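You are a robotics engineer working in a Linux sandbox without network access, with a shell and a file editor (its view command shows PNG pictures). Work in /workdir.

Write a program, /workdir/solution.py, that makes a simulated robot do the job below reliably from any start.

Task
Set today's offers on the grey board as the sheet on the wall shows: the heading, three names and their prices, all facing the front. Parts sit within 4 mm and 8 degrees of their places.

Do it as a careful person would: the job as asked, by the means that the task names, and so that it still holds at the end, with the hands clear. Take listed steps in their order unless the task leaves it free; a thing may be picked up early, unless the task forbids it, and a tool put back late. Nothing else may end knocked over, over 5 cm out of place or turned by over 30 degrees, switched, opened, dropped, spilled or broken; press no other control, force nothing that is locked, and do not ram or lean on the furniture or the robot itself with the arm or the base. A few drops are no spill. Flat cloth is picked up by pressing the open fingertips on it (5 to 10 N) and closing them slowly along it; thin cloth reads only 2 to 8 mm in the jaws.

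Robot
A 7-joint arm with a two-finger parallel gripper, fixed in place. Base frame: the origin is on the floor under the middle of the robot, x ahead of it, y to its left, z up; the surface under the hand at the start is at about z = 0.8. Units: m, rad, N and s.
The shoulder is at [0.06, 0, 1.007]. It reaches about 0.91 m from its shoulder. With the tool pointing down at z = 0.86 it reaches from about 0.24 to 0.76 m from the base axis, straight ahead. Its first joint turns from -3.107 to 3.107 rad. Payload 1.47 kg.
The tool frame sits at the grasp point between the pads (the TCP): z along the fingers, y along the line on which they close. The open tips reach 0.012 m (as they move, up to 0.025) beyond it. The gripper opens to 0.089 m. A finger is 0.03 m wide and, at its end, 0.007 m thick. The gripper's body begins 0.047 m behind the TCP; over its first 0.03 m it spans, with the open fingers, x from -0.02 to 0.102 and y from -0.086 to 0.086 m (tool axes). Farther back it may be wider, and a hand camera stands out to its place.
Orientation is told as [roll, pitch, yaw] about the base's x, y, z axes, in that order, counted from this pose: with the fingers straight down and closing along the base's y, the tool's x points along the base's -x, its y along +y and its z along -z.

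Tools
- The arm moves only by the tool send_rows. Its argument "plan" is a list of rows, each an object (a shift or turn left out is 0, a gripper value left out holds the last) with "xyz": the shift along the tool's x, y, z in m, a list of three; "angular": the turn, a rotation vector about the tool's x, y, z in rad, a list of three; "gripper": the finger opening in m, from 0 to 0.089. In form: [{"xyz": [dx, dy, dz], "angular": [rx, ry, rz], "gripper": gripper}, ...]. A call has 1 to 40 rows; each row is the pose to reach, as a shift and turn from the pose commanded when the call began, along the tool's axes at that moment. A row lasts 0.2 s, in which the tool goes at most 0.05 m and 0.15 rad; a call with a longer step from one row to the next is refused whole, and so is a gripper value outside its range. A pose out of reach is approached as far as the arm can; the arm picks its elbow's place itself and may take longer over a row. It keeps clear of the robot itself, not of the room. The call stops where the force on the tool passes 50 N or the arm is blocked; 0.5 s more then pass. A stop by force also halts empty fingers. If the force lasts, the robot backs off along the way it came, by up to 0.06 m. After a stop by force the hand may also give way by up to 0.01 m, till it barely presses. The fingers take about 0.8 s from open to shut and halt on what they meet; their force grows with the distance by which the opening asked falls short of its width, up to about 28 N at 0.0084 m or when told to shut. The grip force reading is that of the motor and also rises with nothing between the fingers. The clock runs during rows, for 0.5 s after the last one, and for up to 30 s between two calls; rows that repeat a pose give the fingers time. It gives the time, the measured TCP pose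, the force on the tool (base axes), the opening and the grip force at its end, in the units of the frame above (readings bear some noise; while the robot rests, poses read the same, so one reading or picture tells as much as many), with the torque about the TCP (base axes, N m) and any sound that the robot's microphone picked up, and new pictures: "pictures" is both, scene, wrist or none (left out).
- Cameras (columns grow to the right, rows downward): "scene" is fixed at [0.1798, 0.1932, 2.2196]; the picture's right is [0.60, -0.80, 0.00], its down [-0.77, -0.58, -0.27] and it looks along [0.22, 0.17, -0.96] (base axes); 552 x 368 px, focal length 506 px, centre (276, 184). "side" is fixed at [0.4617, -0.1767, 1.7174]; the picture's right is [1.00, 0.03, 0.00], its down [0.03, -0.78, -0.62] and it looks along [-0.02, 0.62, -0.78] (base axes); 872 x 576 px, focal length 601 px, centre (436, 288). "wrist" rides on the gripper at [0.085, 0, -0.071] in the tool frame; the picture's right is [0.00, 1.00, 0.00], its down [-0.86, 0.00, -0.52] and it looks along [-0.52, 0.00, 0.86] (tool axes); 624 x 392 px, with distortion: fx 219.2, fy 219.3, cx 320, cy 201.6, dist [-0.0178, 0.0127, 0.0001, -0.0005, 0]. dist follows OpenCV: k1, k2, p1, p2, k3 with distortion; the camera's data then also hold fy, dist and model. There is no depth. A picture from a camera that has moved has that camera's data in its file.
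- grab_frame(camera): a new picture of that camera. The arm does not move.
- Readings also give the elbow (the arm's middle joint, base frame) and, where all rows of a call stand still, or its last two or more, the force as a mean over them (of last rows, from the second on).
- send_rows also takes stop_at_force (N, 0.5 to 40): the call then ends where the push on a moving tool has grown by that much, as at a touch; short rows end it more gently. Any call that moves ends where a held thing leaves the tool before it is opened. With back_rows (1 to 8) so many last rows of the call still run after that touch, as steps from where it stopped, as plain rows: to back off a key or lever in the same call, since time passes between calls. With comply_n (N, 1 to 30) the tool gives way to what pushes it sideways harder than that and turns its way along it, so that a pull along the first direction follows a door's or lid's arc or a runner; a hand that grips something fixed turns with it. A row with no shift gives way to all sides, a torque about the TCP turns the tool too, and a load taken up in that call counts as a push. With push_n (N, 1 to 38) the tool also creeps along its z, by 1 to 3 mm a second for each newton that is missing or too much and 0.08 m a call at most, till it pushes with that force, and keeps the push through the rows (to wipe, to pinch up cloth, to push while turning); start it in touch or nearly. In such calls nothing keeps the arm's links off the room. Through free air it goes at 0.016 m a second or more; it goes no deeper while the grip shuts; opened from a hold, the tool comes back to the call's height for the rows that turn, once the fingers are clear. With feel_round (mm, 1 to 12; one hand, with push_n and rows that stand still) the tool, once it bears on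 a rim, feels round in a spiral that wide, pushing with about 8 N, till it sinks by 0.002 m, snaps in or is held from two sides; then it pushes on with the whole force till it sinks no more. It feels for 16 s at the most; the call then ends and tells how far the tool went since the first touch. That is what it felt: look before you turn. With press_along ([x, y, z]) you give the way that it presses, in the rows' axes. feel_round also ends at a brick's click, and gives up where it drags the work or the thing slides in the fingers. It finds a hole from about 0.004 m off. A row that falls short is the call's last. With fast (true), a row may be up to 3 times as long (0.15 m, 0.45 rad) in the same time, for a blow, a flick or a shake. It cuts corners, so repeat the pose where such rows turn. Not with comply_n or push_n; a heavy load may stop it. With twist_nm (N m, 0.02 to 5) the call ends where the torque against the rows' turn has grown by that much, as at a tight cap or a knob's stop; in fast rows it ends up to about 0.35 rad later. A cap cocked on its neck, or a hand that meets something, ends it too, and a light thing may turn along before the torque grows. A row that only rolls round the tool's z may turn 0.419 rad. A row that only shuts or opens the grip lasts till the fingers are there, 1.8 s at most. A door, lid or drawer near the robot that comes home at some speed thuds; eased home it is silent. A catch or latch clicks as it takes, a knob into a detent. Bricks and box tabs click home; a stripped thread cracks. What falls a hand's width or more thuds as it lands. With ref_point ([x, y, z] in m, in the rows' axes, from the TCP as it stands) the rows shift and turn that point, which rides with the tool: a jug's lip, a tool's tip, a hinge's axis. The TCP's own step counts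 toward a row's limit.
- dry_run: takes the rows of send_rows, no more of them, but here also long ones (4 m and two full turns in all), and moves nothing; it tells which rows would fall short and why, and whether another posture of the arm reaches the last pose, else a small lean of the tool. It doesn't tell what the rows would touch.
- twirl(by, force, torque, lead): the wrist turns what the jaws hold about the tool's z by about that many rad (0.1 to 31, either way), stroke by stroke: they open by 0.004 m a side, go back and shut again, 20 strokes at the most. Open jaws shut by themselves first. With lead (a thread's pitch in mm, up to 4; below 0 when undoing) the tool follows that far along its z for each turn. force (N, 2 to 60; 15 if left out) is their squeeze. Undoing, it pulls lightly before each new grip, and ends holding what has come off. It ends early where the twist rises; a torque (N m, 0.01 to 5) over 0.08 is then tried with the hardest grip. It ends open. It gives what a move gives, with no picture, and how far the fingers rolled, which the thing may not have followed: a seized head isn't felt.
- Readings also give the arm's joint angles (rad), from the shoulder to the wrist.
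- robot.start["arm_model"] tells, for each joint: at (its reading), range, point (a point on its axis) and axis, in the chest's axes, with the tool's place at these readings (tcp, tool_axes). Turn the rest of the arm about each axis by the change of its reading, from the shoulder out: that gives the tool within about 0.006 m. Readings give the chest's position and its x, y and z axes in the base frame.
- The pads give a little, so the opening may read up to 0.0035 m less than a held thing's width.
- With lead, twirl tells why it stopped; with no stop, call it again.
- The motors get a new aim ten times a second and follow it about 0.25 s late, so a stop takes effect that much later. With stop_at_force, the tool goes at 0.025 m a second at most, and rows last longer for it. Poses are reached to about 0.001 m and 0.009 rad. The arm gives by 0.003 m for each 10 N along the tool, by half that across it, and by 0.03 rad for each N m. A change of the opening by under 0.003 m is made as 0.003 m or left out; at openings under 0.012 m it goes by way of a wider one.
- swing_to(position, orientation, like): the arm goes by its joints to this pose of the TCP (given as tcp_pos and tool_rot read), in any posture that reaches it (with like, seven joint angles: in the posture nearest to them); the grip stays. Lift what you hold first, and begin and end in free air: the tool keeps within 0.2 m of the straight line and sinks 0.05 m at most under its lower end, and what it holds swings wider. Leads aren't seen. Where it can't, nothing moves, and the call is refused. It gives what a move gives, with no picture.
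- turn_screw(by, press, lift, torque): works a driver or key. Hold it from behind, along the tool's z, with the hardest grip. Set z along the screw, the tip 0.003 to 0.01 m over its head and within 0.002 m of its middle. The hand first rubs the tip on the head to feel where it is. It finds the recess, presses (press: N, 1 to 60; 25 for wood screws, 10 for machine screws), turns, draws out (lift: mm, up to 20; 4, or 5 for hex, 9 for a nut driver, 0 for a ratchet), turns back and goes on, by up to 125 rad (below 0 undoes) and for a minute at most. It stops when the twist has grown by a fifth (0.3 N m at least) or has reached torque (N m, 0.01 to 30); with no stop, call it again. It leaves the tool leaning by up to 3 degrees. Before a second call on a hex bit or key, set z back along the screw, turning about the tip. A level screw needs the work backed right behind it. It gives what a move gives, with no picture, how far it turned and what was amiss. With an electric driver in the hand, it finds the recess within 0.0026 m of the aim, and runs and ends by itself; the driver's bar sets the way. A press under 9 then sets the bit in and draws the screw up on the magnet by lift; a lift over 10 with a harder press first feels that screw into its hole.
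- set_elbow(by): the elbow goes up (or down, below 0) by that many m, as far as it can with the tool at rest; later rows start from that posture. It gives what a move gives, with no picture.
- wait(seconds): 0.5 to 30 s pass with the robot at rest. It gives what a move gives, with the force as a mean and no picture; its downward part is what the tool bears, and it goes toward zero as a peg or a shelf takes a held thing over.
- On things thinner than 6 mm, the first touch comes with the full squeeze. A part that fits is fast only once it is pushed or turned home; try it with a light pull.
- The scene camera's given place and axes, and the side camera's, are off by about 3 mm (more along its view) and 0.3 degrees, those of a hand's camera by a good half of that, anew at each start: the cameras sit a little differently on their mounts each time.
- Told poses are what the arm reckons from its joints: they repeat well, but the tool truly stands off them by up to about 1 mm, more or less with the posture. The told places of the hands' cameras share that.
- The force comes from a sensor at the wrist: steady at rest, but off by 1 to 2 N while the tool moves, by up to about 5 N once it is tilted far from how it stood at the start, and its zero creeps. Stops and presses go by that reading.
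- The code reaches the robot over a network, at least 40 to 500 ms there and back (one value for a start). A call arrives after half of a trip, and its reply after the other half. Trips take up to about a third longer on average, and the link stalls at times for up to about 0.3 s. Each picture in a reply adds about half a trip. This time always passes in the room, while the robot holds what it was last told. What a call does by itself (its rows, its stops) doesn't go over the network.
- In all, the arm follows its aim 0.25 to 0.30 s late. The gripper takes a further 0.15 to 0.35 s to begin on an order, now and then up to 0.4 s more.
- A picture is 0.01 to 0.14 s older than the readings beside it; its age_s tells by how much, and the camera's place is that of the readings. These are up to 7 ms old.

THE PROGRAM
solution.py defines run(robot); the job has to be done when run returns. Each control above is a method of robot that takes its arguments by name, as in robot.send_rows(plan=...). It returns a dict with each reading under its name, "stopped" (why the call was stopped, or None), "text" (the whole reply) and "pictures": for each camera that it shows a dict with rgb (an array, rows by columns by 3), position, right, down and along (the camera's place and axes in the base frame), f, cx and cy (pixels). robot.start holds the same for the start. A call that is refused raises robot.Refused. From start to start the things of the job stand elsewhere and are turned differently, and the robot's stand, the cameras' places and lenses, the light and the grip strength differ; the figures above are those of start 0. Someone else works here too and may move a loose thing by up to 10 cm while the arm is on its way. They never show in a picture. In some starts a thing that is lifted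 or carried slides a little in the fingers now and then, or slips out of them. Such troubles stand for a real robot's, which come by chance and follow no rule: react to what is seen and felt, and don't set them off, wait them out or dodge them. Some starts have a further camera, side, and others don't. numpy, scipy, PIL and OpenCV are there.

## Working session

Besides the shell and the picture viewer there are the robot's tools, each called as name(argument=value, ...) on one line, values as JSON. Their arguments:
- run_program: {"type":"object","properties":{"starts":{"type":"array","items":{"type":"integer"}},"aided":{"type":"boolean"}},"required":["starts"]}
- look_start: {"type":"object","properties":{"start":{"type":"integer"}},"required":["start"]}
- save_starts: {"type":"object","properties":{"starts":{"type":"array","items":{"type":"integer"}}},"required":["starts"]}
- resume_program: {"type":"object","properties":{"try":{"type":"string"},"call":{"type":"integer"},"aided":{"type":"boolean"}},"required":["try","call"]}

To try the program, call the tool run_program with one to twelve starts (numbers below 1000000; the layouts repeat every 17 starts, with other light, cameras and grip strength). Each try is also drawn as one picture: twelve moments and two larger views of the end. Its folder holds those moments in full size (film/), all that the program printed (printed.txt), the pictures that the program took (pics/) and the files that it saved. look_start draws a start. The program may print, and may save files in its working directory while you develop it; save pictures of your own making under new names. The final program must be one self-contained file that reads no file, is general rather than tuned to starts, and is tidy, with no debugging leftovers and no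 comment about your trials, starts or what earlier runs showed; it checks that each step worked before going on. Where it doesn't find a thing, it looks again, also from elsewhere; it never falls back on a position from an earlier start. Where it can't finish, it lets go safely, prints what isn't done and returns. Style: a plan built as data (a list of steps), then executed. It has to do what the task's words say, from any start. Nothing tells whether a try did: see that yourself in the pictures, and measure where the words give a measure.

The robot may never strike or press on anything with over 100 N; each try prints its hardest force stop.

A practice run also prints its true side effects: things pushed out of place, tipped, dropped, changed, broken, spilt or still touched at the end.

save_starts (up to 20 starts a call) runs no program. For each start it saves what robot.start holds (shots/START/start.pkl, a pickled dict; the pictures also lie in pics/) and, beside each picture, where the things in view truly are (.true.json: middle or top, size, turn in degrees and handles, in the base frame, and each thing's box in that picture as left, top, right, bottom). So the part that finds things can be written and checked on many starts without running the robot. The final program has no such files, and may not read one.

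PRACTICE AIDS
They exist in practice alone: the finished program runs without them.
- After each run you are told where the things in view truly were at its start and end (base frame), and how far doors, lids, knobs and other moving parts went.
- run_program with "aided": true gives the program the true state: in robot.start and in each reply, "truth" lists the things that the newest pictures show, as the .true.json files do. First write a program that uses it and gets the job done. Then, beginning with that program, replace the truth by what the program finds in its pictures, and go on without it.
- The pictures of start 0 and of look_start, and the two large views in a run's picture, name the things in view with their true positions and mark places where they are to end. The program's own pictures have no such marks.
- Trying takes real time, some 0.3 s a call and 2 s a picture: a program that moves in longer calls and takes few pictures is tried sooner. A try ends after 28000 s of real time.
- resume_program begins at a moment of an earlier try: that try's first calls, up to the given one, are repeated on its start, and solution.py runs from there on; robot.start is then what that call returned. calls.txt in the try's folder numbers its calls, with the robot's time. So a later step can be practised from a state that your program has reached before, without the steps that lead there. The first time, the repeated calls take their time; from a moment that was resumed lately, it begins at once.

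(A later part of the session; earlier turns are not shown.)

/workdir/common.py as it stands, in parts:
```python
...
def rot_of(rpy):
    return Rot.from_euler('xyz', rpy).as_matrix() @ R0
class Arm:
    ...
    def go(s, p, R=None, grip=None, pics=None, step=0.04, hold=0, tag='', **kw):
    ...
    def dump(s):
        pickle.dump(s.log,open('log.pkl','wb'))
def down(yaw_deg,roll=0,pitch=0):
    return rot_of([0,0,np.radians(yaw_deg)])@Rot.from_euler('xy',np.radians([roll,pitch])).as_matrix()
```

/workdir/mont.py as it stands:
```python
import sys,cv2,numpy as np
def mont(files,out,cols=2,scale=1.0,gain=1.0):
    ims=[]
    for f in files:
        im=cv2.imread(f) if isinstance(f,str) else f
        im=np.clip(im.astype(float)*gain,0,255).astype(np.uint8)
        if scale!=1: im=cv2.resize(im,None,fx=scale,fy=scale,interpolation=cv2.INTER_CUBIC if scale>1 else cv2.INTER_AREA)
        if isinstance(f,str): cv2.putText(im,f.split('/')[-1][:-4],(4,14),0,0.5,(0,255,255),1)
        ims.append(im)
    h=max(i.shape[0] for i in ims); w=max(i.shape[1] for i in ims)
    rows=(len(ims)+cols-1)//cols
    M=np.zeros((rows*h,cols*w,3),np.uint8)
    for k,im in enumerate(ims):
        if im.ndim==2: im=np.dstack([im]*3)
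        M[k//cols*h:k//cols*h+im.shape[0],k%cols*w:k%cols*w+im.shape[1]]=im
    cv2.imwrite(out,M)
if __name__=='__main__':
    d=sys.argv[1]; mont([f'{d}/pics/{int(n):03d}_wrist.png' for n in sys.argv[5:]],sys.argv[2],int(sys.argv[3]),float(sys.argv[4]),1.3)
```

View /workdir/tmp/a.png

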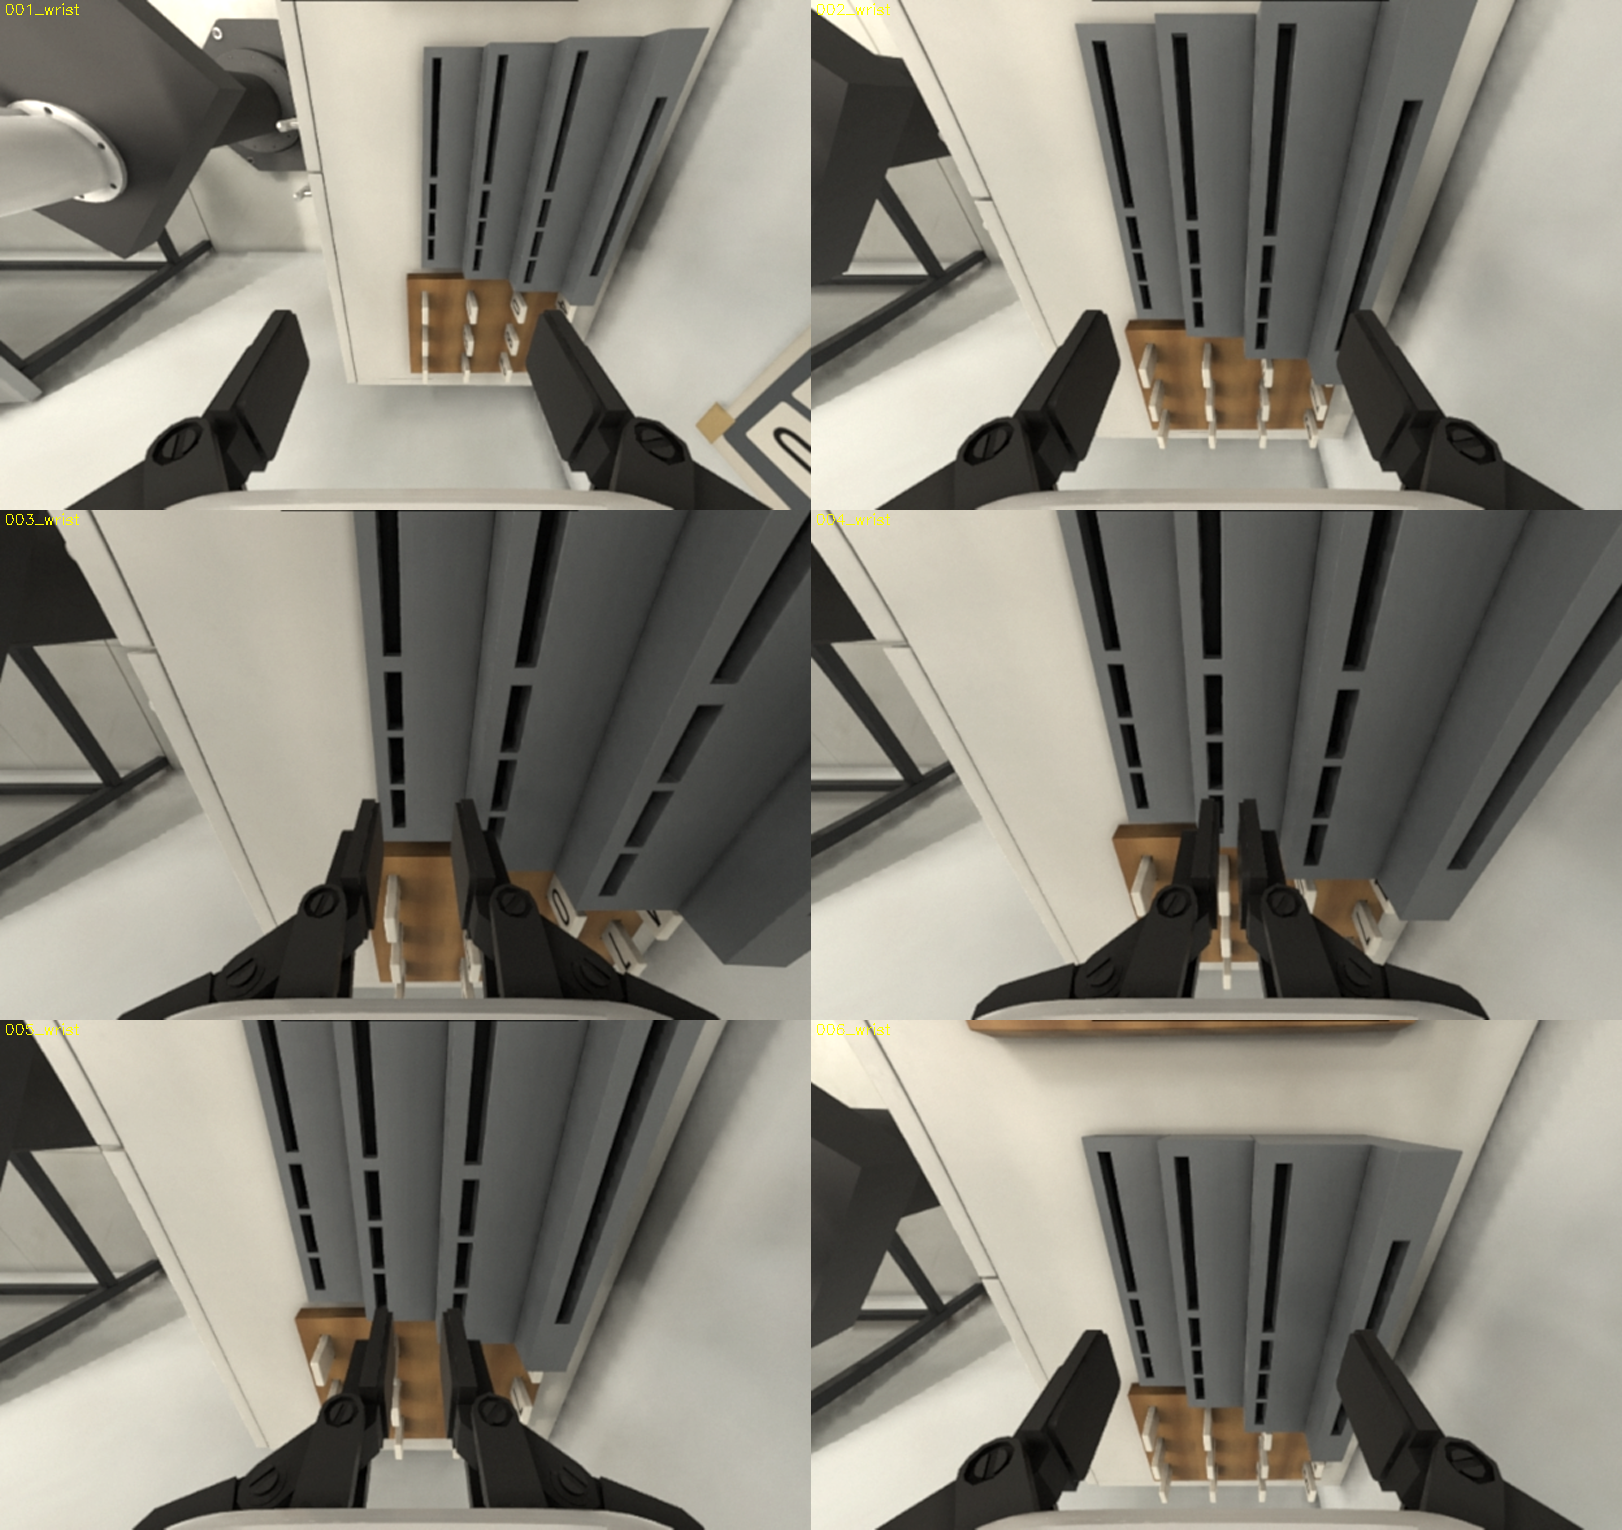

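View /workdir/tmp/b.png

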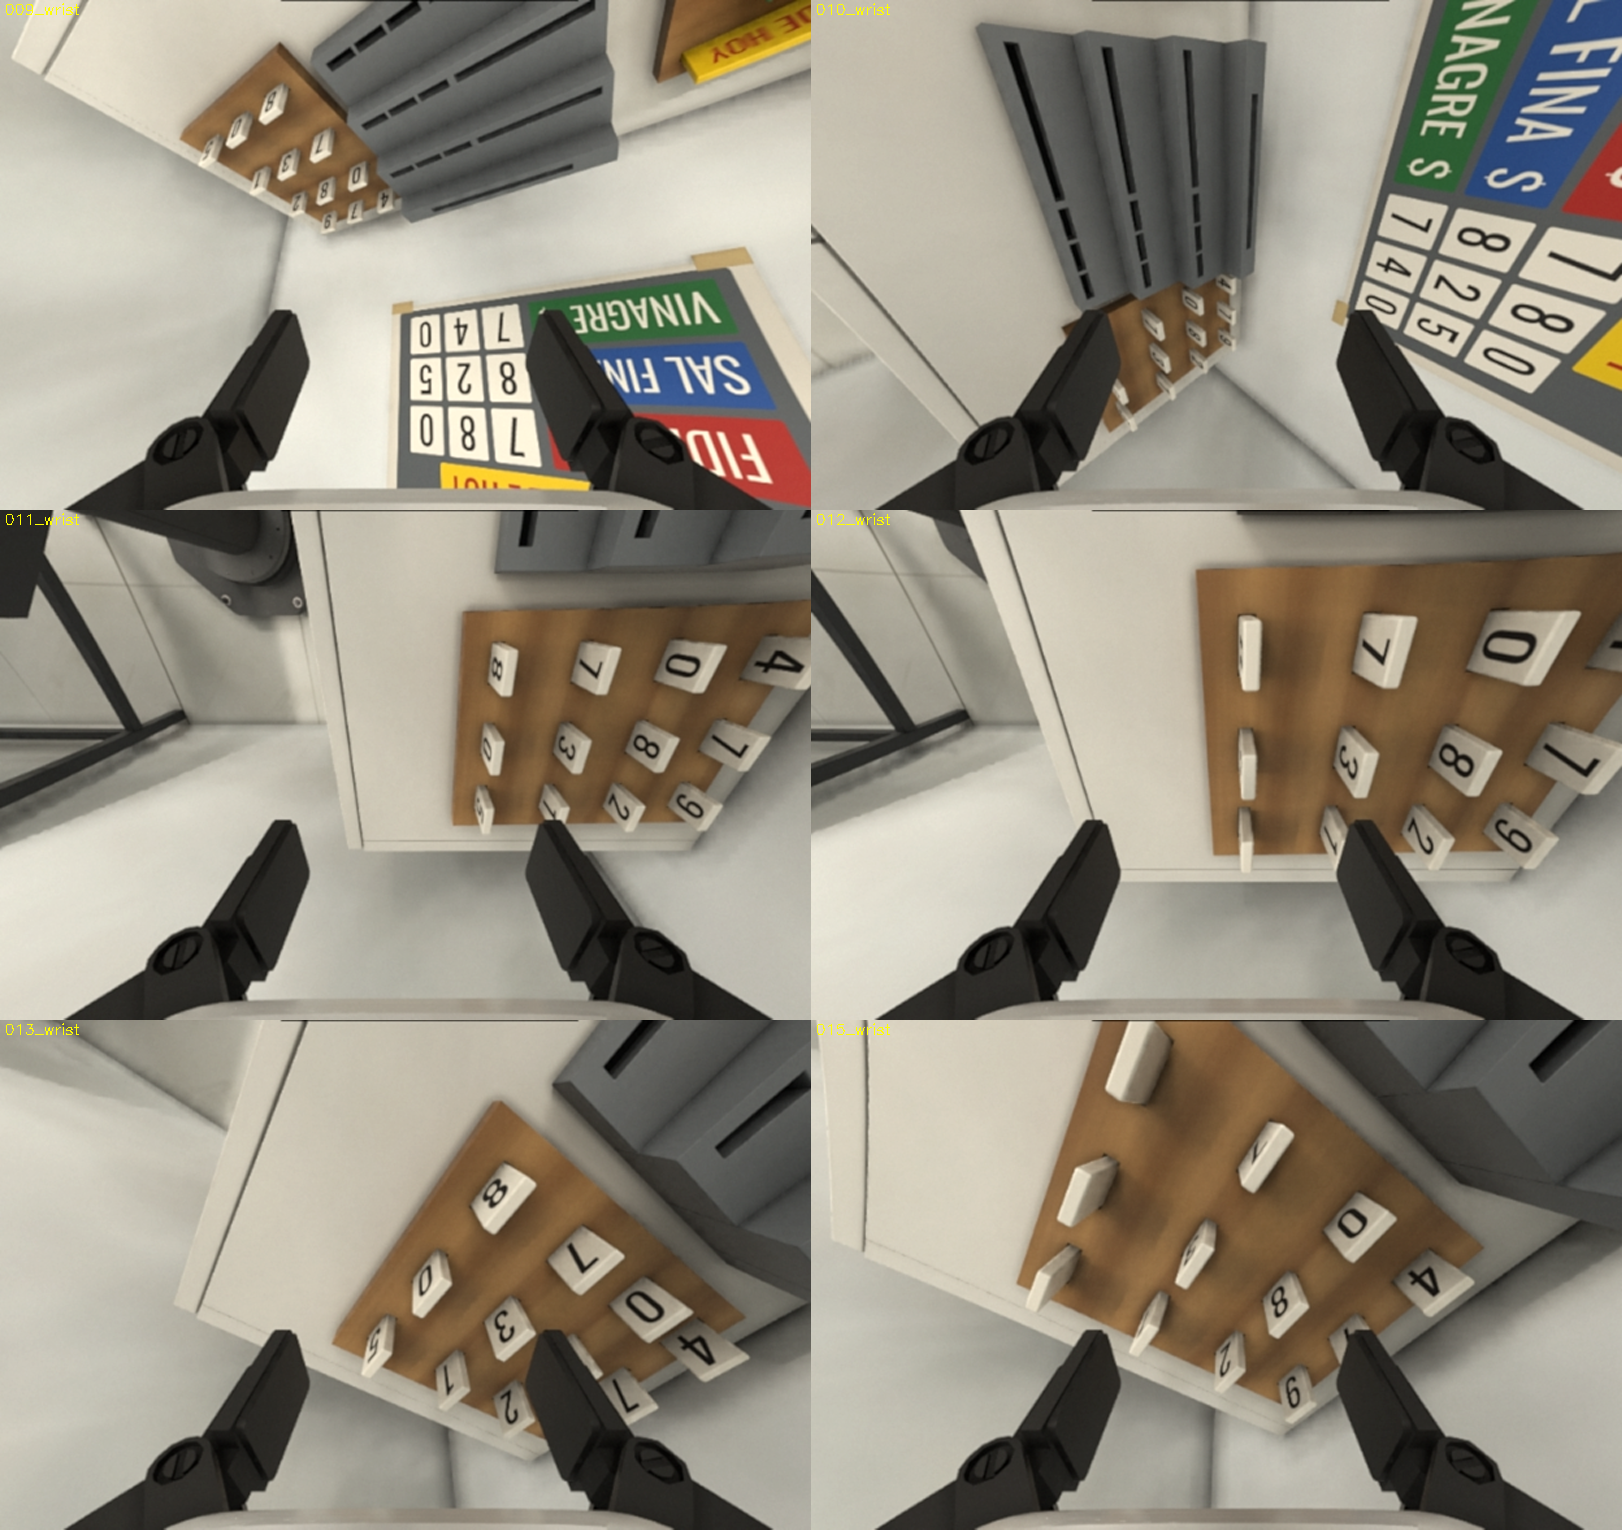

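```bash
cd /workdir; cat > cam.py <<'EOF'
import numpy as np, cv2, json
class Cam:
    def __init__(s,p):
        s.rgb=np.asarray(p['rgb']); s.pos=np.array(p['position'],float)
        M=np.array([p['right'],p['down'],p['along']],float); U,_,Vt=np.linalg.svd(M); s.R=U@Vt
        s.fx=p['f']; s.fy=p.get('fy',p['f']); s.cx=p['cx']; s.cy=p['cy']
        s.dist=np.array(p['dist'],float) if p.get('dist') is not None else np.zeros(5)
        s.K=np.array([[s.fx,0,s.cx],[0,s.fy,s.cy],[0,0,1]])
        s.off=0.0
    def proj(s,P):
        q=(np.asarray(P,float)-s.pos)@s.R.T; x=q[...,0]/q[...,2]; y=q[...,1]/q[...,2]
        k1,k2,p1,p2,k3=s.dist; r2=x*x+y*y; g=1+r2*(k1+r2*(k2+r2*k3))
        xd=x*g+2*p1*x*y+p2*(r2+2*x*x); yd=y*g+p1*(r2+2*y*y)+2*p2*x*y
        return np.stack([s.fx*xd+s.cx-s.off,s.fy*yd+s.cy-s.off],-1)
    def ray(s,px):
        px=np.asarray(px,float)+s.off; n=cv2.undistortPointsIter(px.reshape(-1,1,2),s.K,s.dist,None,None,(3,30,1e-9)).reshape(px.shape)
        return np.concatenate([n,np.ones(n.shape[:-1]+(1,))],-1)@s.R
    def plane(s,px,p0,n):
        d=s.ray(px); t=((np.array(p0)-s.pos)@n)/(d@n); return s.pos+d*t[...,None]
    def warp(s,o,ex,ey,w,h,img=None):
        X,Y=np.meshgrid(np.arange(w),np.arange(h)); P=o+X[...,None]*ex+Y[...,None]*ey
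        m=s.proj(P).astype(np.float32); return cv2.remap(s.rgb if img is None else img,m[...,0],m[...,1],cv2.INTER_CUBIC)
def load(d,n,c='wrist'):
    p=json.load(open(f'{d}/pics/{n:03d}_{c}.json')); p['rgb']=cv2.imread(f'{d}/pics/{n:03d}_{c}.png')[:,:,::-1].copy(); return Cam(p)
EOF
cat > t1.py <<'EOF'
from cam import *
from mont import mont
B=np.array([0.468,0.398,0]); u=np.array([1,-1,0])/2**.5; v=np.array([1,1,0])/2**.5; z=np.array([0,0,1.])
cams=[load('runs/002_start0',n) for n in (1,2,3,4,5,6,7,9,10)]
# plane sweep per step
for k,v0 in enumerate([-0.0835,-0.028,0.028,0.0835]):
    best=[]
    for h in np.arange(0.81,0.91,0.001):
        W=[cv2.cvtColor(c.warp(B-0.115*u+(v0+0.015)*v+h*z,u*0.0005,-v*0.0005,460,60),cv2.COLOR_RGB2GRAY).astype(float) for c in [cams[i] for i in (0,1,5,6,7,8)]]
        W=np.array([np.clip(w,20,70) for w in W]); best.append((np.mean(np.abs(W-np.median(W,0))),h))
    print(k,sorted(best)[:3])
EOF
python3 t1.py
```

```text
0 [(np.float64(5.892463768115942), np.float64(0.8220000000000001)), (np.float64(5.908599033816425), np.float64(0.8210000000000001)), (np.float64(5.986225845410628), np.float64(0.8200000000000001))]
1 [(np.float64(4.0978260869565215), np.float64(0.8460000000000001)), (np.float64(4.128375603864734), np.float64(0.8470000000000001)), (np.float64(4.368315217391304), np.float64(0.8480000000000001))]
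2 [(np.float64(4.5872222222222225), np.float64(0.8730000000000001)), (np.float64(4.782016908212561), np.float64(0.8740000000000001)), (np.float64(4.850857487922705), np.float64(0.8720000000000001))]
3 [(np.float64(5.669444444444444), np.float64(0.8990000000000001)), (np.float64(5.729969806763285), np.float64(0.8400000000000001)), (np.float64(5.730730676328503), np.float64(0.9000000000000001))]
```

```bash
cd /workdir; cat > t1.py <<'EOF'
from cam import *
from mont import mont
B=np.array([0.468,0.398,0]); u=np.array([1,-1,0])/2**.5; v=np.array([1,1,0])/2**.5; z=np.array([0,0,1.])
cams=[load('runs/002_start0',n) for n in (2,3,4,5,6,7)]
out=[]
for k,(v0,h) in enumerate(zip([-0.0835,-0.028,0.028,0.0835],[0.822,0.847,0.874,0.900])):
    for c in cams:
        w=c.warp(B-0.13*u+(v0+0.0125)*v+h*z,u*0.00025/1.5,-v*0.00025/1.5,1560,150)[::1,:,::-1]
        out.append(cv2.resize(w,None,fx=1,fy=0.45))
mont(out,'tmp/a.png',1,1,2.0)
EOF
python3 t1.py
```

```text
(no output)
```

View /workdir/tmp/a.png

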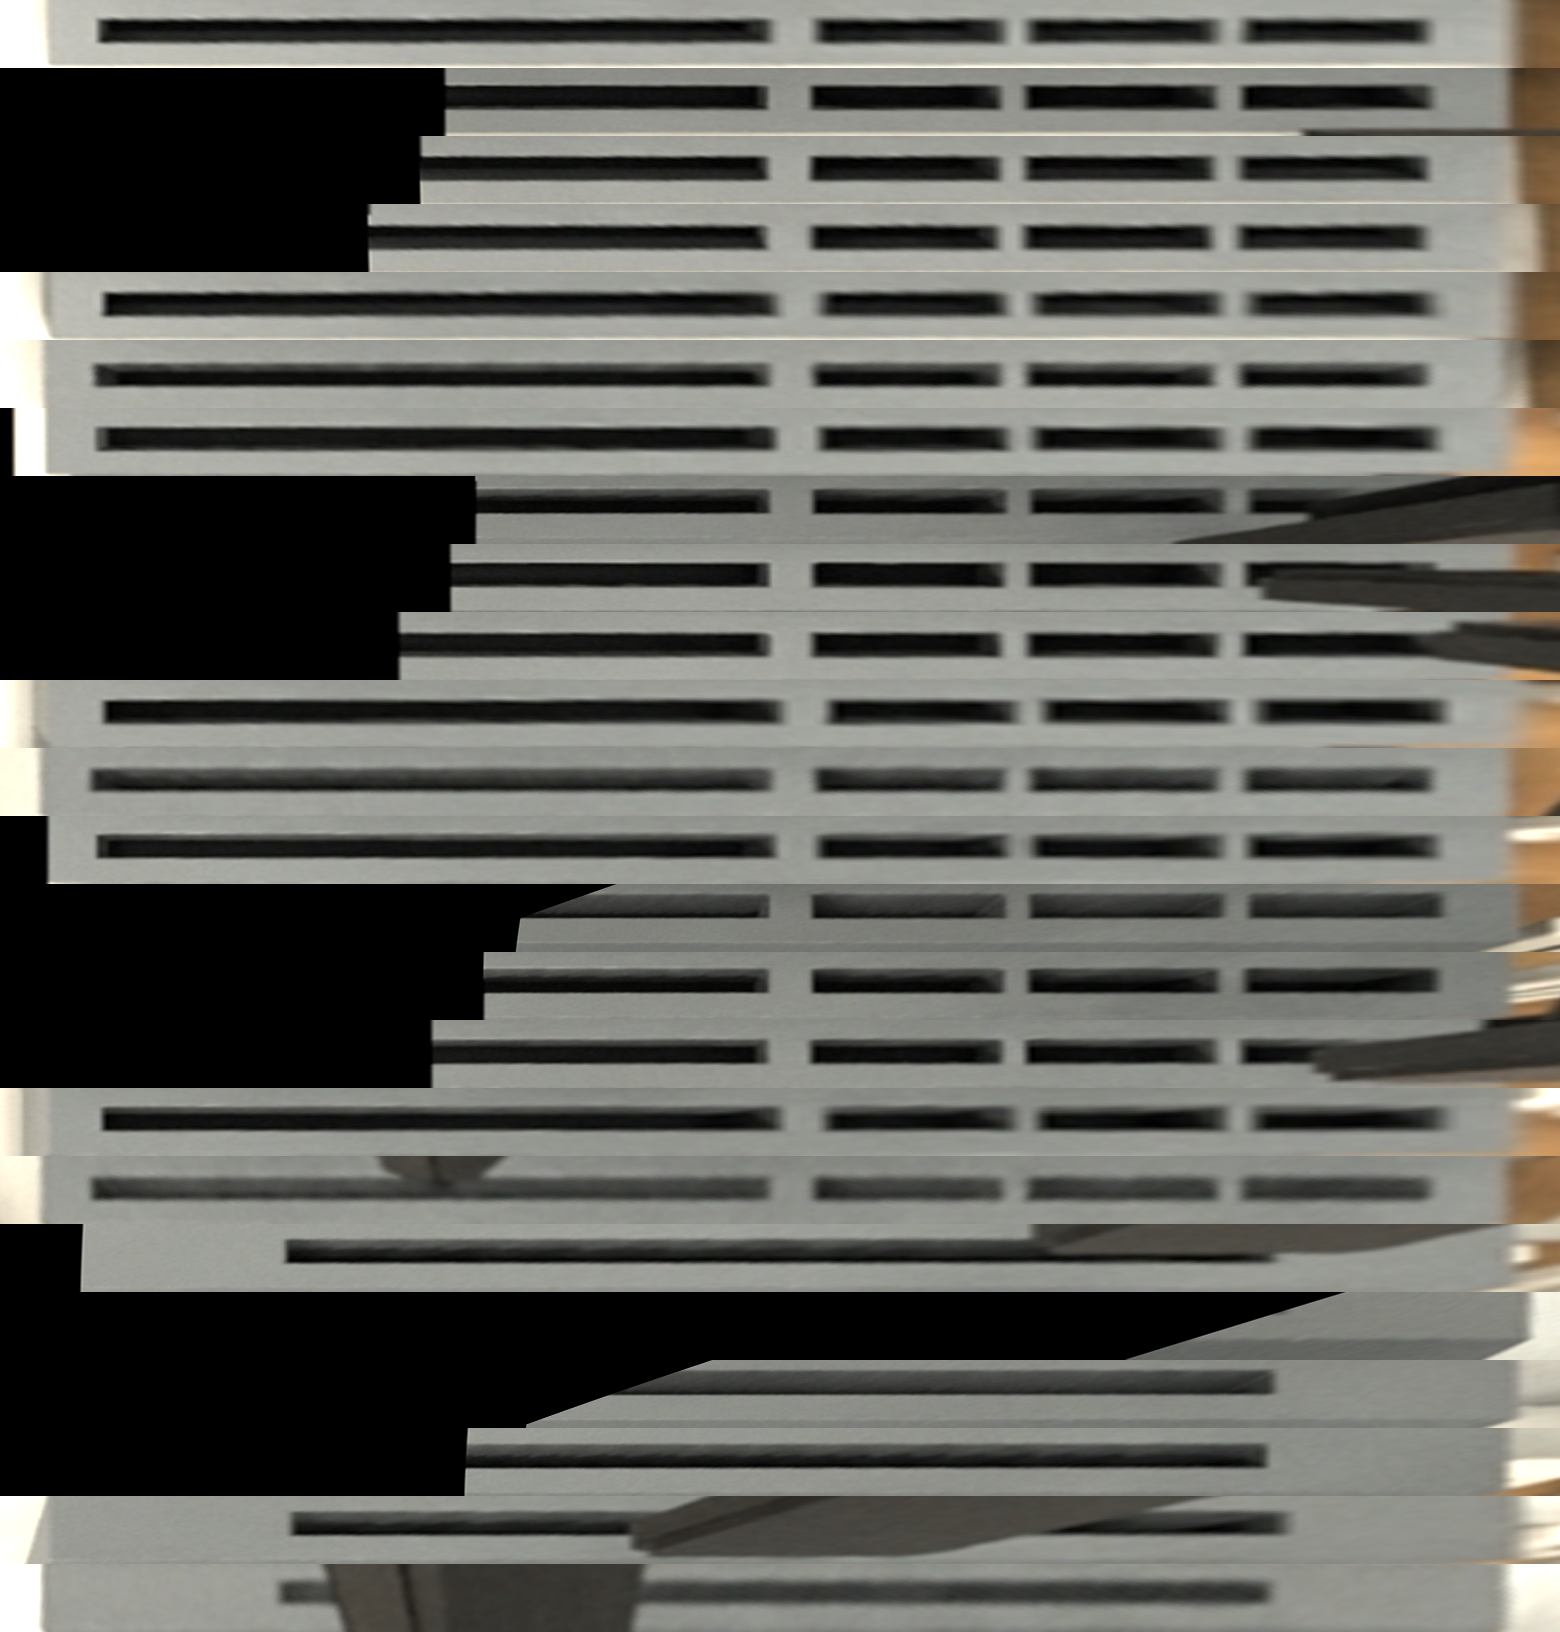

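```bash
cd /workdir; cat > t2.py <<'EOF'
from cam import *
from common import rot_of
import pickle
from scipy.optimize import least_squares
from scipy.ndimage import map_coordinates, gaussian_filter1d
from scipy.spatial.transform import Rotation as Rot
np.set_printoptions(precision=4,suppress=True,linewidth=200)
d='runs/002_start0'
log=pickle.load(open(d+'/log.pkl','rb'))
for tag,p,R,r in log:
    if 'wrist' in r.get('pictures',{}):
        c=Cam(r['pictures']['wrist']); Rt=rot_of(r['tool_rot'])
        print(tag,Rt.T@(c.pos-r['tcp_pos']),(c.R@Rt).ravel(), r['pictures']['wrist']['age_s'])
cams=[load(d,n) for n in (1,2,3,4,5,6,7,9,10)]
names='bx by yaw z0 rise v0 pitch w gap un ud pd tx ty tz rx ry rz'.split()
x0=np.array([0.468,0.398,-np.pi/4,0.822,0.026,-0.0825,0.055,0.009,0.001,-0.058,0.020,0.035,0,0,0,0,0,0])
def pts(x):
    bx,by,yaw,z0,rise,v0,pitch,w,gap,un,ud,pd=x[:12]
    u=np.array([np.cos(yaw),np.sin(yaw),0]); v=np.array([-np.sin(yaw),np.cos(yaw),0]); B=np.array([bx,by,0])
    P=[];N=[]
    for k in range(4):
        for uc,L in ([(0,0.16)] if k==3 else [(un,0.11),(ud,0.03),(ud+pd,0.03),(ud+2*pd,0.03)]):
            c=B+uc*u+(v0+k*pitch)*v+np.array([0,0,z0+k*rise])
            for s in (-1,1):
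                for t in np.linspace(-1,1,int(L/0.008))*(L/2-0.004): P.append(c+t*u+s*w/2*v); N.append((s*v,u))
                for t in (-0.0015,0,0.0015): P.append(c+s*(L+gap)/2*u+t*v); N.append((s*u,v))
    return np.array(P),np.array(N)
def adj(c,x):
    import copy; k=copy.copy(c); k.pos=c.pos+c.R.T@x[12:15]; k.R=Rot.from_rotvec(x[15:18]).as_matrix()@c.R; return k
for off in (0,0.5):
  for c in cams: c.off=off
  x=x0.copy()
  for it,rng in enumerate([4,3,2,2,2]):
    P,N=pts(x); obs=[]
    for c in cams:
        k=adj(c,x); p=k.proj(P); t=k.proj(P+N[:,1]*1e-4)-p; n=np.stack([-t[:,1],t[:,0]],1); n/=np.linalg.norm(n,axis=1)[:,None]
        n*=np.sign(((k.proj(P+N[:,0]*1e-4)-p)*n).sum(1))[:,None]
        s=np.arange(-rng-1,rng+1.01,0.125); g=c.rgb.astype(float).mean(2)
        q=p[:,None]+s[None,:,None]*n[:,None]; pr=map_coordinates(g,[q[...,1],q[...,0]],order=3,mode='nearest')
        dg=gaussian_filter1d(pr,3,axis=1,order=1)*8; dg[:,:8]=0; dg[:,-8:]=0; i=dg.argmax(1)
        ok=(dg.max(1)>8)&(p[:,0]>5)&(p[:,0]<618)&(p[:,1]>5)&(p[:,1]<220)
        obs.append((ok,p+s[i][:,None]*n,n))
    def res(x):
        P,_=pts(x); return np.concatenate([((adj(c,x).proj(P)-q)*n).sum(1)[ok] for c,(ok,q,n) in zip(cams,obs)]+[x[12:15]/0.002*0.3,x[15:]/0.003*0.3,[(x[5]+1.5*x[6])*1e4]])
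    r=least_squares(res,x,loss='soft_l1',f_scale=0.2,x_scale=0.001); x=r.x
  print(off,len(r.fun),np.median(np.abs(r.fun)),{n:round(float(a)*1000,2) for n,a in zip(names,x)})
EOF
python3 t2.py
```

```text
b_high [ 0.0854  0.001  -0.0705] [-0.0008  1.      0.0005 -0.8559 -0.0004 -0.5172 -0.5172 -0.0009  0.8559] 0.119
b_mid [ 0.0855  0.0006 -0.0701] [ 0.0005  1.      0.0015 -0.8555  0.0012 -0.5178 -0.5178 -0.001   0.8555] 0.12
b_low [ 0.0856  0.0006 -0.0702] [ 0.      1.      0.0009 -0.8555  0.0005 -0.5178 -0.5178 -0.0007  0.8555] 0.117
b_low2 [ 0.0854  0.0005 -0.0702] [ 0.0003  1.      0.0009 -0.8555  0.0007 -0.5178 -0.5178 -0.0006  0.8555] 0.117
b_low3 [ 0.0855  0.0005 -0.0702] [ 0.0003  1.      0.0008 -0.8554  0.0006 -0.5179 -0.5179 -0.0005  0.8554] 0.104
b_low4 [ 0.0857  0.0007 -0.0703] [ 0.0004  1.      0.001  -0.8561  0.0008 -0.5168 -0.5168 -0.0006  0.8561] 0.11
b_front [ 0.0849  0.0007 -0.0702] [-0.0009  1.      0.0009 -0.8559 -0.0003 -0.5171 -0.5171 -0.0013  0.8559] 0.116
sheet [ 0.0853  0.0007 -0.0702] [ 0.      1.     -0.0002 -0.8566 -0.0001 -0.516  -0.516   0.0002  0.8566] 0.114
sheet2 [ 0.0855  0.0002 -0.07  ] [-0.0003  1.      0.0012 -0.8562  0.0004 -0.5167 -0.5167 -0.0011  0.8562] 0.113
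t1 [ 0.0857  0.0008 -0.0698] [-0.0001  1.      0.0001 -0.8552 -0.     -0.5183 -0.5183 -0.0002  0.8552] 0.106
t2 [ 0.0856  0.0008 -0.0699] [ 0.0005  1.      0.0001 -0.8562  0.0005 -0.5166 -0.5166  0.0001  0.8562] 0.097
t3 [ 0.0849  0.0009 -0.0698] [-0.0001  1.      0.0012 -0.8561  0.0006 -0.5169 -0.5169 -0.0011  0.8561] 0.094
t4 [ 0.0849  0.0007 -0.0706] [ 0.0003  1.      0.0005 -0.8565  0.0006 -0.5161 -0.5161 -0.0003  0.8565] 0.102
p1 [ 0.0853  0.0007 -0.0705] [ 0.0002  1.      0.0005 -0.8557  0.0004 -0.5175 -0.5175 -0.0003  0.8557] 0.112
p2 [ 0.0854  0.0005 -0.07  ] [-0.0001  1.      0.0009 -0.8558  0.0004 -0.5172 -0.5172 -0.0008  0.8558] 0.1
p3 [ 0.0846  0.0005 -0.0703] [-0.0007  1.     -0.0001 -0.8561 -0.0007 -0.5168 -0.5168 -0.0003  0.8561] 0.095
0 1523 0.24590722697102216 {'bx': 469.54, 'by': 397.34, 'yaw': -786.36, 'z0': 823.25, 'rise': 25.66, 'v0': -82.62, 'pitch': 55.08, 'w': 8.43, 'gap': 0.67, 'un': -55.87, 'ud': 21.91, 'pd': 34.93, 'tx': 0.53, 'ty': 1.88, 'tz': 4.62, 'rx': -1.46, 'ry': 4.99, 'rz': 1.84}
0.5 1524 0.24683987152087902 {'bx': 469.4, 'by': 397.31, 'yaw': -786.59, 'z0': 823.2, 'rise': 25.6, 'v0': -82.68, 'pitch': 55.12, 'w': 8.43, 'gap': 0.75, 'un': -55.98, 'ud': 21.89, 'pd': 34.97, 'tx': 0.35, 'ty': 1.67, 'tz': 4.57, 'rx': -3.26, 'ry': 6.88, 'rz': 1.92}
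```

```bash
cd /workdir; cat common.py > solution.py; cat >> solution.py <<'EOF'
def run(robot):
    a=Arm(robot)
    B=np.array([0.468,0.398,0]); u=np.array([1,-1,0])/2**.5; v=np.array([1,1,0])/2**.5; z=np.array([0,0,1.])
    P=lambda a_,b_,c_: B+a_*u+b_*v+c_*z
    for i,(p,R) in enumerate([(P(0,-0.03,1.02),down(-45)),(P(0.0,0,0.96),down(-45)),(P(0.06,0.0,0.95),down(-45)),(P(0.0,-0.06,0.93),down(-45)),
            (P(0.0,-0.04,0.96),down(20)),(P(0.0,-0.1,0.98),down(0,0,-20)),(P(0.05,0.0,0.97),down(-45,0,20)),(P(0.0,0.0,0.96),down(-110)),(P(0,0,0.96),down(-170)),(P(-0.03,0,0.96),down(-225))]):
        a.go(p,R,pics='wrist',hold=3,tag=f'cal{i}')
    a.go(P(0,0,1.0),down(-130))
    a.go(P(0,0,1.0),down(-45))
    t=np.array([0.577,0.256,0.854]); R=down(-44)
    a.go(t+0.08*z,R,grip=0.03,pics='wrist',hold=3,tag='hover')
    a.go(t+0.04*z,R,pics='wrist',hold=3,tag='hover2')
    a.go(t+0.002*z,R,pics='wrist',hold=3,tag='at')
    a.go(t+0.002*z,R,grip=0,pics='wrist',hold=3,tag='shut')
    a.go(t+0.06*z,R,pics='both',step=0.01,hold=3,tag='lift')
    s=P(0.022,-0.0825,0.824)
    a.go(s+0.09*z,down(-45),pics='both',hold=3,tag='over')
    a.go(s+0.056*z,down(-45),pics='both',hold=3,tag='over2')
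    for k in range(8):
        r=a.go(s+(0.052-0.003*k)*z,down(-45),pics='wrist' if k%3==0 else 'none',stop_at_force=4,tag=f'in{k}')
        if r['stopped']: break
    print(r['truth'])
    r=a.go(a.p,grip=0.02,pics='wrist',hold=3,tag='open')
    r=a.go(a.p+0.06*z,pics='wrist',hold=3,tag='up')
    t=np.array([0.263,0.572,0.854]); R=down(-44)
    a.go(P(0,0,1.0),down(-45))
    a.go(t+0.08*z,R,grip=0.03,pics='wrist',hold=3,tag='hover')
    a.go(t+0.04*z,R,pics='wrist',hold=3,tag='hover2')
    a.go(t+0.002*z,R,pics='wrist',hold=3,tag='at')
    a.go(t+0.002*z,R,grip=0,pics='wrist',hold=3,tag='shut')
    a.go(t+0.12*z,R,pics='both',step=0.01,hold=3,tag='lift')
    s=P(-0.056,0.0275,0.876)
    a.go(s+0.09*z,down(-45),pics='both',hold=3,tag='over')
    a.go(s+0.056*z,down(-45),pics='both',hold=3,tag='over2')
    for k in range(8):
        r=a.go(s+(0.052-0.003*k)*z,down(-45),pics='wrist' if k%3==0 else 'none',stop_at_force=4,tag=f'in{k}')
        if r['stopped']: break
    r=a.go(a.p,grip=0.02,pics='wrist',hold=3,tag='open')
    r=a.go(a.p+0.06*z,pics='wrist',hold=3,tag='up')
    a.dump()
EOF
```

```text
(no output)
```

run_program(starts=[0], aided=true)

```text
start 0: the program ran to its end; ended at 87 s after 45 calls; force stops 0; side effects: none; picture: runs/003_start0/film.png
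truly, at the start (base frame, m): heading plate middle [0.335, 0.647, 0.83], turned -44.0 degrees; noodle name plate middle [0.263, 0.572, 0.83], turned -44.0 degrees; number seven tile middle [0.577, 0.256, 0.83], turned -44.0 degrees; number eight tile middle [0.532, 0.208, 0.83], turned -44.0 degrees; number zero tile middle [0.578, 0.164, 0.83], turned -44.0 degrees; salt name plate middle [0.19, 0.498, 0.83], turned -44.0 degrees; number eight tile middle [0.669, 0.259, 0.83], turned -44.0 degrees; number two tile middle [0.715, 0.215, 0.83], turned -44.0 degrees; number five tile middle [0.624, 0.12, 0.83], turned -44.0 degrees; vinegar name plate middle [0.299, 0.61, 0.83], turned -44.0 degrees; number seven tile middle [0.715, 0.307, 0.83], turned -44.0 degrees; number four tile middle [0.669, 0.351, 0.83], turned -44.0 degrees; number zero tile middle [0.623, 0.304, 0.83], turned -44.0 degrees; polenta name plate middle [0.226, 0.535, 0.83], turned -44.0 degrees; name plate holder middle [0.263, 0.572, 0.809], turned -44.0 degrees; offers board middle [0.468, 0.398, 0.851], turned -45.0 degrees
truly, at the end (base frame, m): heading plate middle [0.335, 0.647, 0.83], turned -44.0 degrees; noodle name plate middle [0.448, 0.457, 0.888], turned -45.0 degrees; number seven tile middle [0.426, 0.324, 0.836], turned -45.0 degrees; number eight tile middle [0.532, 0.208, 0.83], turned -44.0 degrees; number zero tile middle [0.578, 0.164, 0.83], turned -44.0 degrees; salt name plate middle [0.19, 0.498, 0.83], turned -44.0 degrees; number eight tile middle [0.669, 0.259, 0.83], turned -44.0 degrees; number two tile middle [0.715, 0.215, 0.83], turned -44.0 degrees; number five tile middle [0.624, 0.12, 0.83], turned -44.0 degrees; vinegar name plate middle [0.299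, 0.61, 0.83], turned -44.0 degrees; number seven tile middle [0.715, 0.307, 0.83], turned -44.0 degrees; number four tile middle [0.669, 0.351, 0.83], turned -44.0 degrees; number zero tile middle [0.623, 0.304, 0.83], turned -44.0 degrees; offers board middle [0.468, 0.398, 0.851], turned -45.0 degrees; name plate holder middle [0.263, 0.572, 0.809], turned -44.0 degrees; polenta name plate middle [0.226, 0.535, 0.83], turned -44.0 degrees
 0.02, -0.04] | opening: 0.008 | grip_force: 27.9 | joint angles: [0.915, 0.473, -0.056, 1.555, 0.024, 1.11, -1.506] | elbow: [0.1721, 0.1411, 1.244] | joints allow a turn about the tool's z of: [5.061, -1.745] | chest position: [0.0001, -0.0001, 1.0071] | chest axes: [[1.0, 0.0, 0.0], [0.0, 1.0, 0.0], [0.0, 0.0, 1.0]]
in5 cmd [0.4478 0.457  0.913 ] | time_s: 81.9 | tcp_pos: [0.4476, 0.4572, 0.9131] | tool_rot: [0.005, -0.006, -0.784] | ft_force: [1.9, -1.1, 0.4] | wrist_torque: [-0.13, -0.02, -0.01] | opening: 0.008 | grip_force: 28.1 | joint angles: [0.915, 0.476, -0.056, 1.559, 0.023, 1.103, -1.504] | elbow: [0.1731, 0.1418, 1.243] | joints allow a turn about the tool's z of: [5.061, -1.745] | chest position: [0.0001, -0.0001, 1.0071] | chest axes: [[1.0, 0.0, 0.0], [0.0, 1.0, 0.0], [0.0, 0.0, 1.0]]
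in6 cmd [0.4478 0.457  0.91  ] | time_s: 83.2 | tcp_pos: [0.4478, 0.4574, 0.9131] | tool_rot: [0.005, -0.004, -0.782] | ft_force: [1.5, -0.2, 0.3] | wrist_torque: [-0.12, 0.06, -0.01] | opening: 0.008 | grip_force: 27.6 | joint angles: [0.913, 0.478, -0.054, 1.557, 0.023, 1.103, -1.506] | elbow: [0.1731, 0.1418, 1.243] | joints allow a turn about the tool's z of: [5.061, -1.745] | chest position: [0.0001, -0.0001, 1.0071] | chest axes: [[1.0, 0.0, 0.0], [0.0, 1.0, 0.0], [0.0, 0.0, 1.0]] | stopped in row 1: the force on the tool changed by as much as was asked; the commanded pose now lies on the row's line, as far along as the tool got
open cmd [0.4478 0.4574 0.9131] | time_s: 85.2 | tcp_pos: [0.4469, 0.4564, 0.9128] | tool_rot: [0.005, -0.004, -0.782] | ft_force: [0.6, 0.6, 0.1] | mean force: [0.69, 0.39, 0.19] | wrist_torque: [-0.08, 0.09, -0.01] | opening: 0.0199 | grip_force: 0.1 | joint angles: [0.913, 0.475, -0.054, 1.562, 0.023, 1.101, -1.506] | elbow: [0.173, 0.1409, 1.2441] | joints allow a turn about the tool's z of: [5.061, -1.745] | chest position: [0.0001, -0.0001, 1.0071] | chest axes: [[1.0, 0.0, 0.0], [0.0, 1.0, 0.0], [0.0, 0.0, 1.0]]
up cmd [0.4478 0.4574 0.9731] | time_s: 87.0 | tcp_pos: [0.4472, 0.4571, 0.9734] | tool_rot: [0.005, -0.004, -0.782] | ft_force: [0.3, 0.4, 0.6] | mean force: [0.15, 0.35, 0.62] | wrist_torque: [-0.04, 0.04, -0.01] | opening: 0.0199 | grip_force: 0.0 | joint angles: [0.904, 0.44, -0.044, 1.44, 0.016, 1.258, -1.501] | elbow: [0.168, 0.134, 1.25] | joints allow a turn about the tool's z of: [4.887, -1.571] | chest position: [0.0001, -0.0001, 1.0071] | chest axes: [[1.0, 0.0, 0.0], [0.0, 1.0, 0.0], [0.0, 0.0, 1.0]]
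```

```bash
cd /workdir; cat > showlog.py <<'EOF'
import pickle,sys,numpy as np
np.set_printoptions(precision=4,suppress=True,linewidth=200)
for i,(tag,p,R,r) in enumerate(pickle.load(open(sys.argv[1]+'/log.pkl','rb'))):
    if len(sys.argv)>2 and i<int(sys.argv[2]): continue
    print(i,tag,r['time_s'],p,np.round((np.array(r['tcp_pos'])-p)*1000,1),r['tool_rot'],r['ft_force'],r['opening'],r['grip_force'],'STOP' if r['stopped'] else '', 'pic' if r.get('pictures') else '')
print(r.keys())
EOF
python3 showlog.py runs/003_start0; ls runs/003_start0/pics | grep wrist.png | cut -c1-3 | tr '\n' ' '
```

```text
0 cal0 2.7 [0.4468 0.3768 1.02  ] [ 0.1 -0.1 -0.2] [-0.001, 0.0, -0.784] [0.1, 0.2, -0.4] 0.0889 0.0  pic
1 cal1 4.5 [0.468 0.398 0.96 ] [-0.1  0.1  0.1] [-0.001, 0.0, -0.784] [-0.1, 0.2, 0.0] 0.0889 0.0  pic
2 cal2 6.3 [0.5104 0.3556 0.95  ] [-0.2  0.6  0.2] [-0.001, 0.0, -0.784] [-0.1, -0.1, 0.0] 0.0889 0.0  pic
3 cal3 8.3 [0.4256 0.3556 0.93  ] [ 0.2 -0.2  0.1] [-0.001, 0.0, -0.784] [0.4, -0.2, -0.3] 0.0889 0.0  pic
4 cal4 11.5 [0.4397 0.3697 0.96  ] [ 0.1 -0.   0.2] [0.0, 0.0, 0.349] [0.4, 0.1, -0.4] 0.0889 0.0  pic
5 cal5 13.7 [0.3973 0.3273 0.98  ] [ 0.2  0.  -0.2] [0.006, -0.353, 0.0] [0.4, -0.1, 0.0] 0.0889 0.1  pic
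6 cal6 16.7 [0.5034 0.3626 0.97  ] [ 0.1 -0.1  0. ] [-0.002, 0.347, -0.785] [0.1, 0.0, 0.1] 0.0889 0.2  pic
7 cal7 20.1 [0.468 0.398 0.96 ] [-0.1 -0.3  0.4] [0.004, 0.002, -1.918] [-0.2, 0.4, 0.2] 0.0889 0.1  pic
8 cal8 23.3 [0.468 0.398 0.96 ] [0.  0.  0.2] [0.003, 0.002, -2.964] [0.3, 0.2, -0.4] 0.0889 0.1  pic
9 cal9 26.3 [0.4468 0.4192 0.96  ] [-0.4 -0.1  0.3] [0.0, 0.0, 2.358] [0.2, -0.1, -0.1] 0.0889 0.0  pic
10  29.7 [0.468 0.398 1.   ] [-0.5  0.8  0.3] [0.002, 0.0, -2.264] [0.0, 0.9, -0.2] 0.0889 0.1  
11  32.8 [0.468 0.398 1.   ] [0.2 0.  0.4] [0.005, 0.0, -0.785] [0.5, 0.4, 0.2] 0.0889 0.0  
12 hover 35.1 [0.577 0.256 0.934] [-0.2 -0.2  0.4] [0.0, 0.002, -0.768] [0.4, 0.4, 0.2] 0.0297 0.0  pic
13 hover2 36.7 [0.577 0.256 0.894] [-0.1 -0.5  0.2] [0.0, 0.002, -0.768] [0.5, 0.3, 0.1] 0.0297 0.1  pic
14 at 38.3 [0.577 0.256 0.856] [0.2 0.2 0.3] [0.0, 0.002, -0.768] [0.3, 0.3, 0.0] 0.0297 0.2  pic
15 shut 40.7 [0.577 0.256 0.856] [0.2 0.2 0.4] [0.0, 0.002, -0.768] [0.2, 0.1, 0.3] 0.008 28.0  pic
16 lift 43.3 [0.577 0.256 0.914] [0.1 0.2 0.4] [0.0, 0.002, -0.768] [0.3, 0.3, 0.2] 0.008 27.8  pic
17 over 45.8 [0.4252 0.3241 0.914 ] [ 0.1  0.1 -0.1] [-0.002, 0.002, -0.786] [0.4, 0.5, 0.2] 0.008 28.1  pic
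18 over2 47.5 [0.4252 0.3241 0.88  ] [-0.3 -0.1  0.1] [-0.002, 0.002, -0.786] [0.3, 0.8, 0.4] 0.008 27.8  pic
19 in0 48.6 [0.4252 0.3241 0.876 ] [-0.1  0.1  0.2] [-0.003, 0.002, -0.786] [0.1, 0.2, 0.1] 0.008 27.7  pic
20 in1 49.6 [0.4252 0.3241 0.873 ] [-0.   0.1 -0.2] [-0.003, 0.002, -0.786] [0.0, 0.5, 0.1] 0.008 28.3  
21 in2 50.5 [0.4252 0.3241 0.87  ] [-0.1 -0.1 -0.4] [-0.002, 0.002, -0.786] [0.1, 0.4, 0.0] 0.008 28.2  
22 in3 51.4 [0.4252 0.3241 0.867 ] [-0.  -0.1 -0.1] [-0.002, 0.002, -0.786] [0.4, 0.7, 0.0] 0.008 27.9  pic
23 in4 52.6 [0.4252 0.3241 0.864 ] [ 0.1 -0.1 -0.5] [-0.003, 0.002, -0.786] [0.1, 0.9, 0.2] 0.008 28.7  
24 in5 53.5 [0.4252 0.3241 0.861 ] [0.6 0.2 1.4] [-0.002, 0.002, -0.786] [0.1, 0.4, 1.9] 0.008 28.1  
25 in6 54.6 [0.4252 0.3241 0.858 ] [0.6 0.1 4.4] [-0.003, 0.002, -0.786] [0.2, 0.4, 1.0] 0.008 28.3 STOP pic
26 open 56.6 [0.4258 0.3242 0.8624] [0.1 0.1 0. ] [-0.003, 0.002, -0.786] [0.4, 0.7, 0.3] 0.0199 0.0  pic
27 up 58.4 [0.4258 0.3242 0.9224] [-0.1 -0.1 -0.3] [-0.003, 0.002, -0.786] [0.1, 0.4, 0.3] 0.0199 0.0  pic
28  59.8 [0.468 0.398 1.   ] [-1.4 -0.1 -0.3] [-0.002, 0.002, -0.786] [0.2, 0.4, -0.1] 0.0199 0.0  
29 hover 62.5 [0.263 0.572 0.934] [-1.  -0.1 -1.1] [0.004, -0.004, -0.764] [0.4, 0.6, 0.5] 0.0301 0.1  pic
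30 hover2 64.1 [0.263 0.572 0.894] [-0.8 -0.1 -0.3] [0.004, -0.004, -0.764] [0.3, 0.2, 0.5] 0.0301 0.1  pic
31 at 65.7 [0.263 0.572 0.856] [-0.9 -0.3 -0.8] [0.004, -0.004, -0.764] [0.3, 0.4, 0.3] 0.0301 0.1  pic
32 shut 67.9 [0.263 0.572 0.856] [-0.6 -0.1 -0.8] [0.005, -0.003, -0.766] [0.8, 1.0, 0.1] 0.008 27.9  pic
33 lift 71.7 [0.263 0.572 0.974] [-0.3 -0.5 -0.5] [0.004, -0.003, -0.764] [0.6, 0.4, -0.2] 0.008 28.1  pic
34 over 74.4 [0.4478 0.457  0.966 ] [-1.2 -0.5  0.3] [0.005, -0.004, -0.782] [0.4, 0.5, -0.2] 0.008 28.4  pic
35 over2 76.1 [0.4478 0.457  0.932 ] [-0.7 -0.  -0.1] [0.005, -0.004, -0.782] [0.1, 0.3, 0.0] 0.008 27.7  pic
36 in0 77.2 [0.4478 0.457  0.928 ] [-0.9 -0.2 -0.4] [0.005, -0.004, -0.782] [0.1, 0.3, -0.2] 0.008 27.7  pic
37 in1 78.2 [0.4478 0.457  0.925 ] [-0.5  0.4  0.4] [0.005, -0.004, -0.782] [0.3, 0.4, -0.3] 0.008 27.6  
38 in2 79.1 [0.4478 0.457  0.922 ] [ 0.1 -0.1  1.4] [0.007, -0.002, -0.784] [1.0, -0.3, 2.0] 0.008 27.9  
39 in3 80.0 [0.4478 0.457  0.919 ] [-0.5 -0.3 -0.8] [0.005, -0.008, -0.785] [2.4, -0.6, -0.8] 0.008 28.2  pic
40 in4 81.0 [0.4478 0.457  0.916 ] [-0.2 -0.4  0.3] [0.005, -0.004, -0.782] [1.6, -0.8, 0.6] 0.008 27.9  
41 in5 81.9 [0.4478 0.457  0.913 ] [-0.2  0.2  0.1] [0.005, -0.006, -0.784] [1.9, -1.1, 0.4] 0.008 28.1  
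42 in6 83.2 [0.4478 0.457  0.91  ] [-0.   0.4  3.1] [0.005, -0.004, -0.782] [1.5, -0.2, 0.3] 0.008 27.6 STOP pic
43 open 85.2 [0.4478 0.4574 0.9131] [-0.9 -1.  -0.3] [0.005, -0.004, -0.782] [0.6, 0.6, 0.1] 0.0199 0.1  pic
44 up 87.0 [0.4478 0.4574 0.9731] [-0.6 -0.3  0.3] [0.005, -0.004, -0.782] [0.3, 0.4, 0.6] 0.0199 0.0  pic
dict_keys(['stopped', 'text', 'time_s', 'tcp_pos', 'tool_rot', 'ft_force', 'mean force', 'wrist_torque', 'opening', 'grip_force', 'joint angles', 'elbow', "joints allow a turn about the tool's z of", 'chest position', 'chest axes', 'truth', 'pictures'])
000 001 002 003 005 006 008 009 011 012 014 018 020 021 022 024 025 026 027 030 034 035 036 039 040 042 043 044 045 046 047 050 054 055 056 
```

```bash
cd /workdir; cat > crops.py <<'EOF'
import sys,cv2
from mont import mont
d=sys.argv[1]; x0,x1,y0,y1=map(int,sys.argv[2].split(',')); sc=float(sys.argv[3]); cols=int(sys.argv[4])
ims=[]
for n in sys.argv[5:]:
    im=cv2.imread(f'{d}/pics/{int(n):03d}_wrist.png')[y0:y1,x0:x1]
    im=cv2.resize(im,None,fx=sc,fy=sc,interpolation=cv2.INTER_CUBIC); im=(255*(im/255.)**0.65).astype('uint8')
    cv2.putText(im,n,(4,14),0,0.5,(0,255,255),1); ims.append(im)
mont(ims,'tmp/a.png',cols)
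EOF
python3 crops.py runs/003_start0 270,370,60,392 2.4 7 18 20 21 22 24 26 27 40 42 43 44 45 47 50
```

```text
(no output)
```

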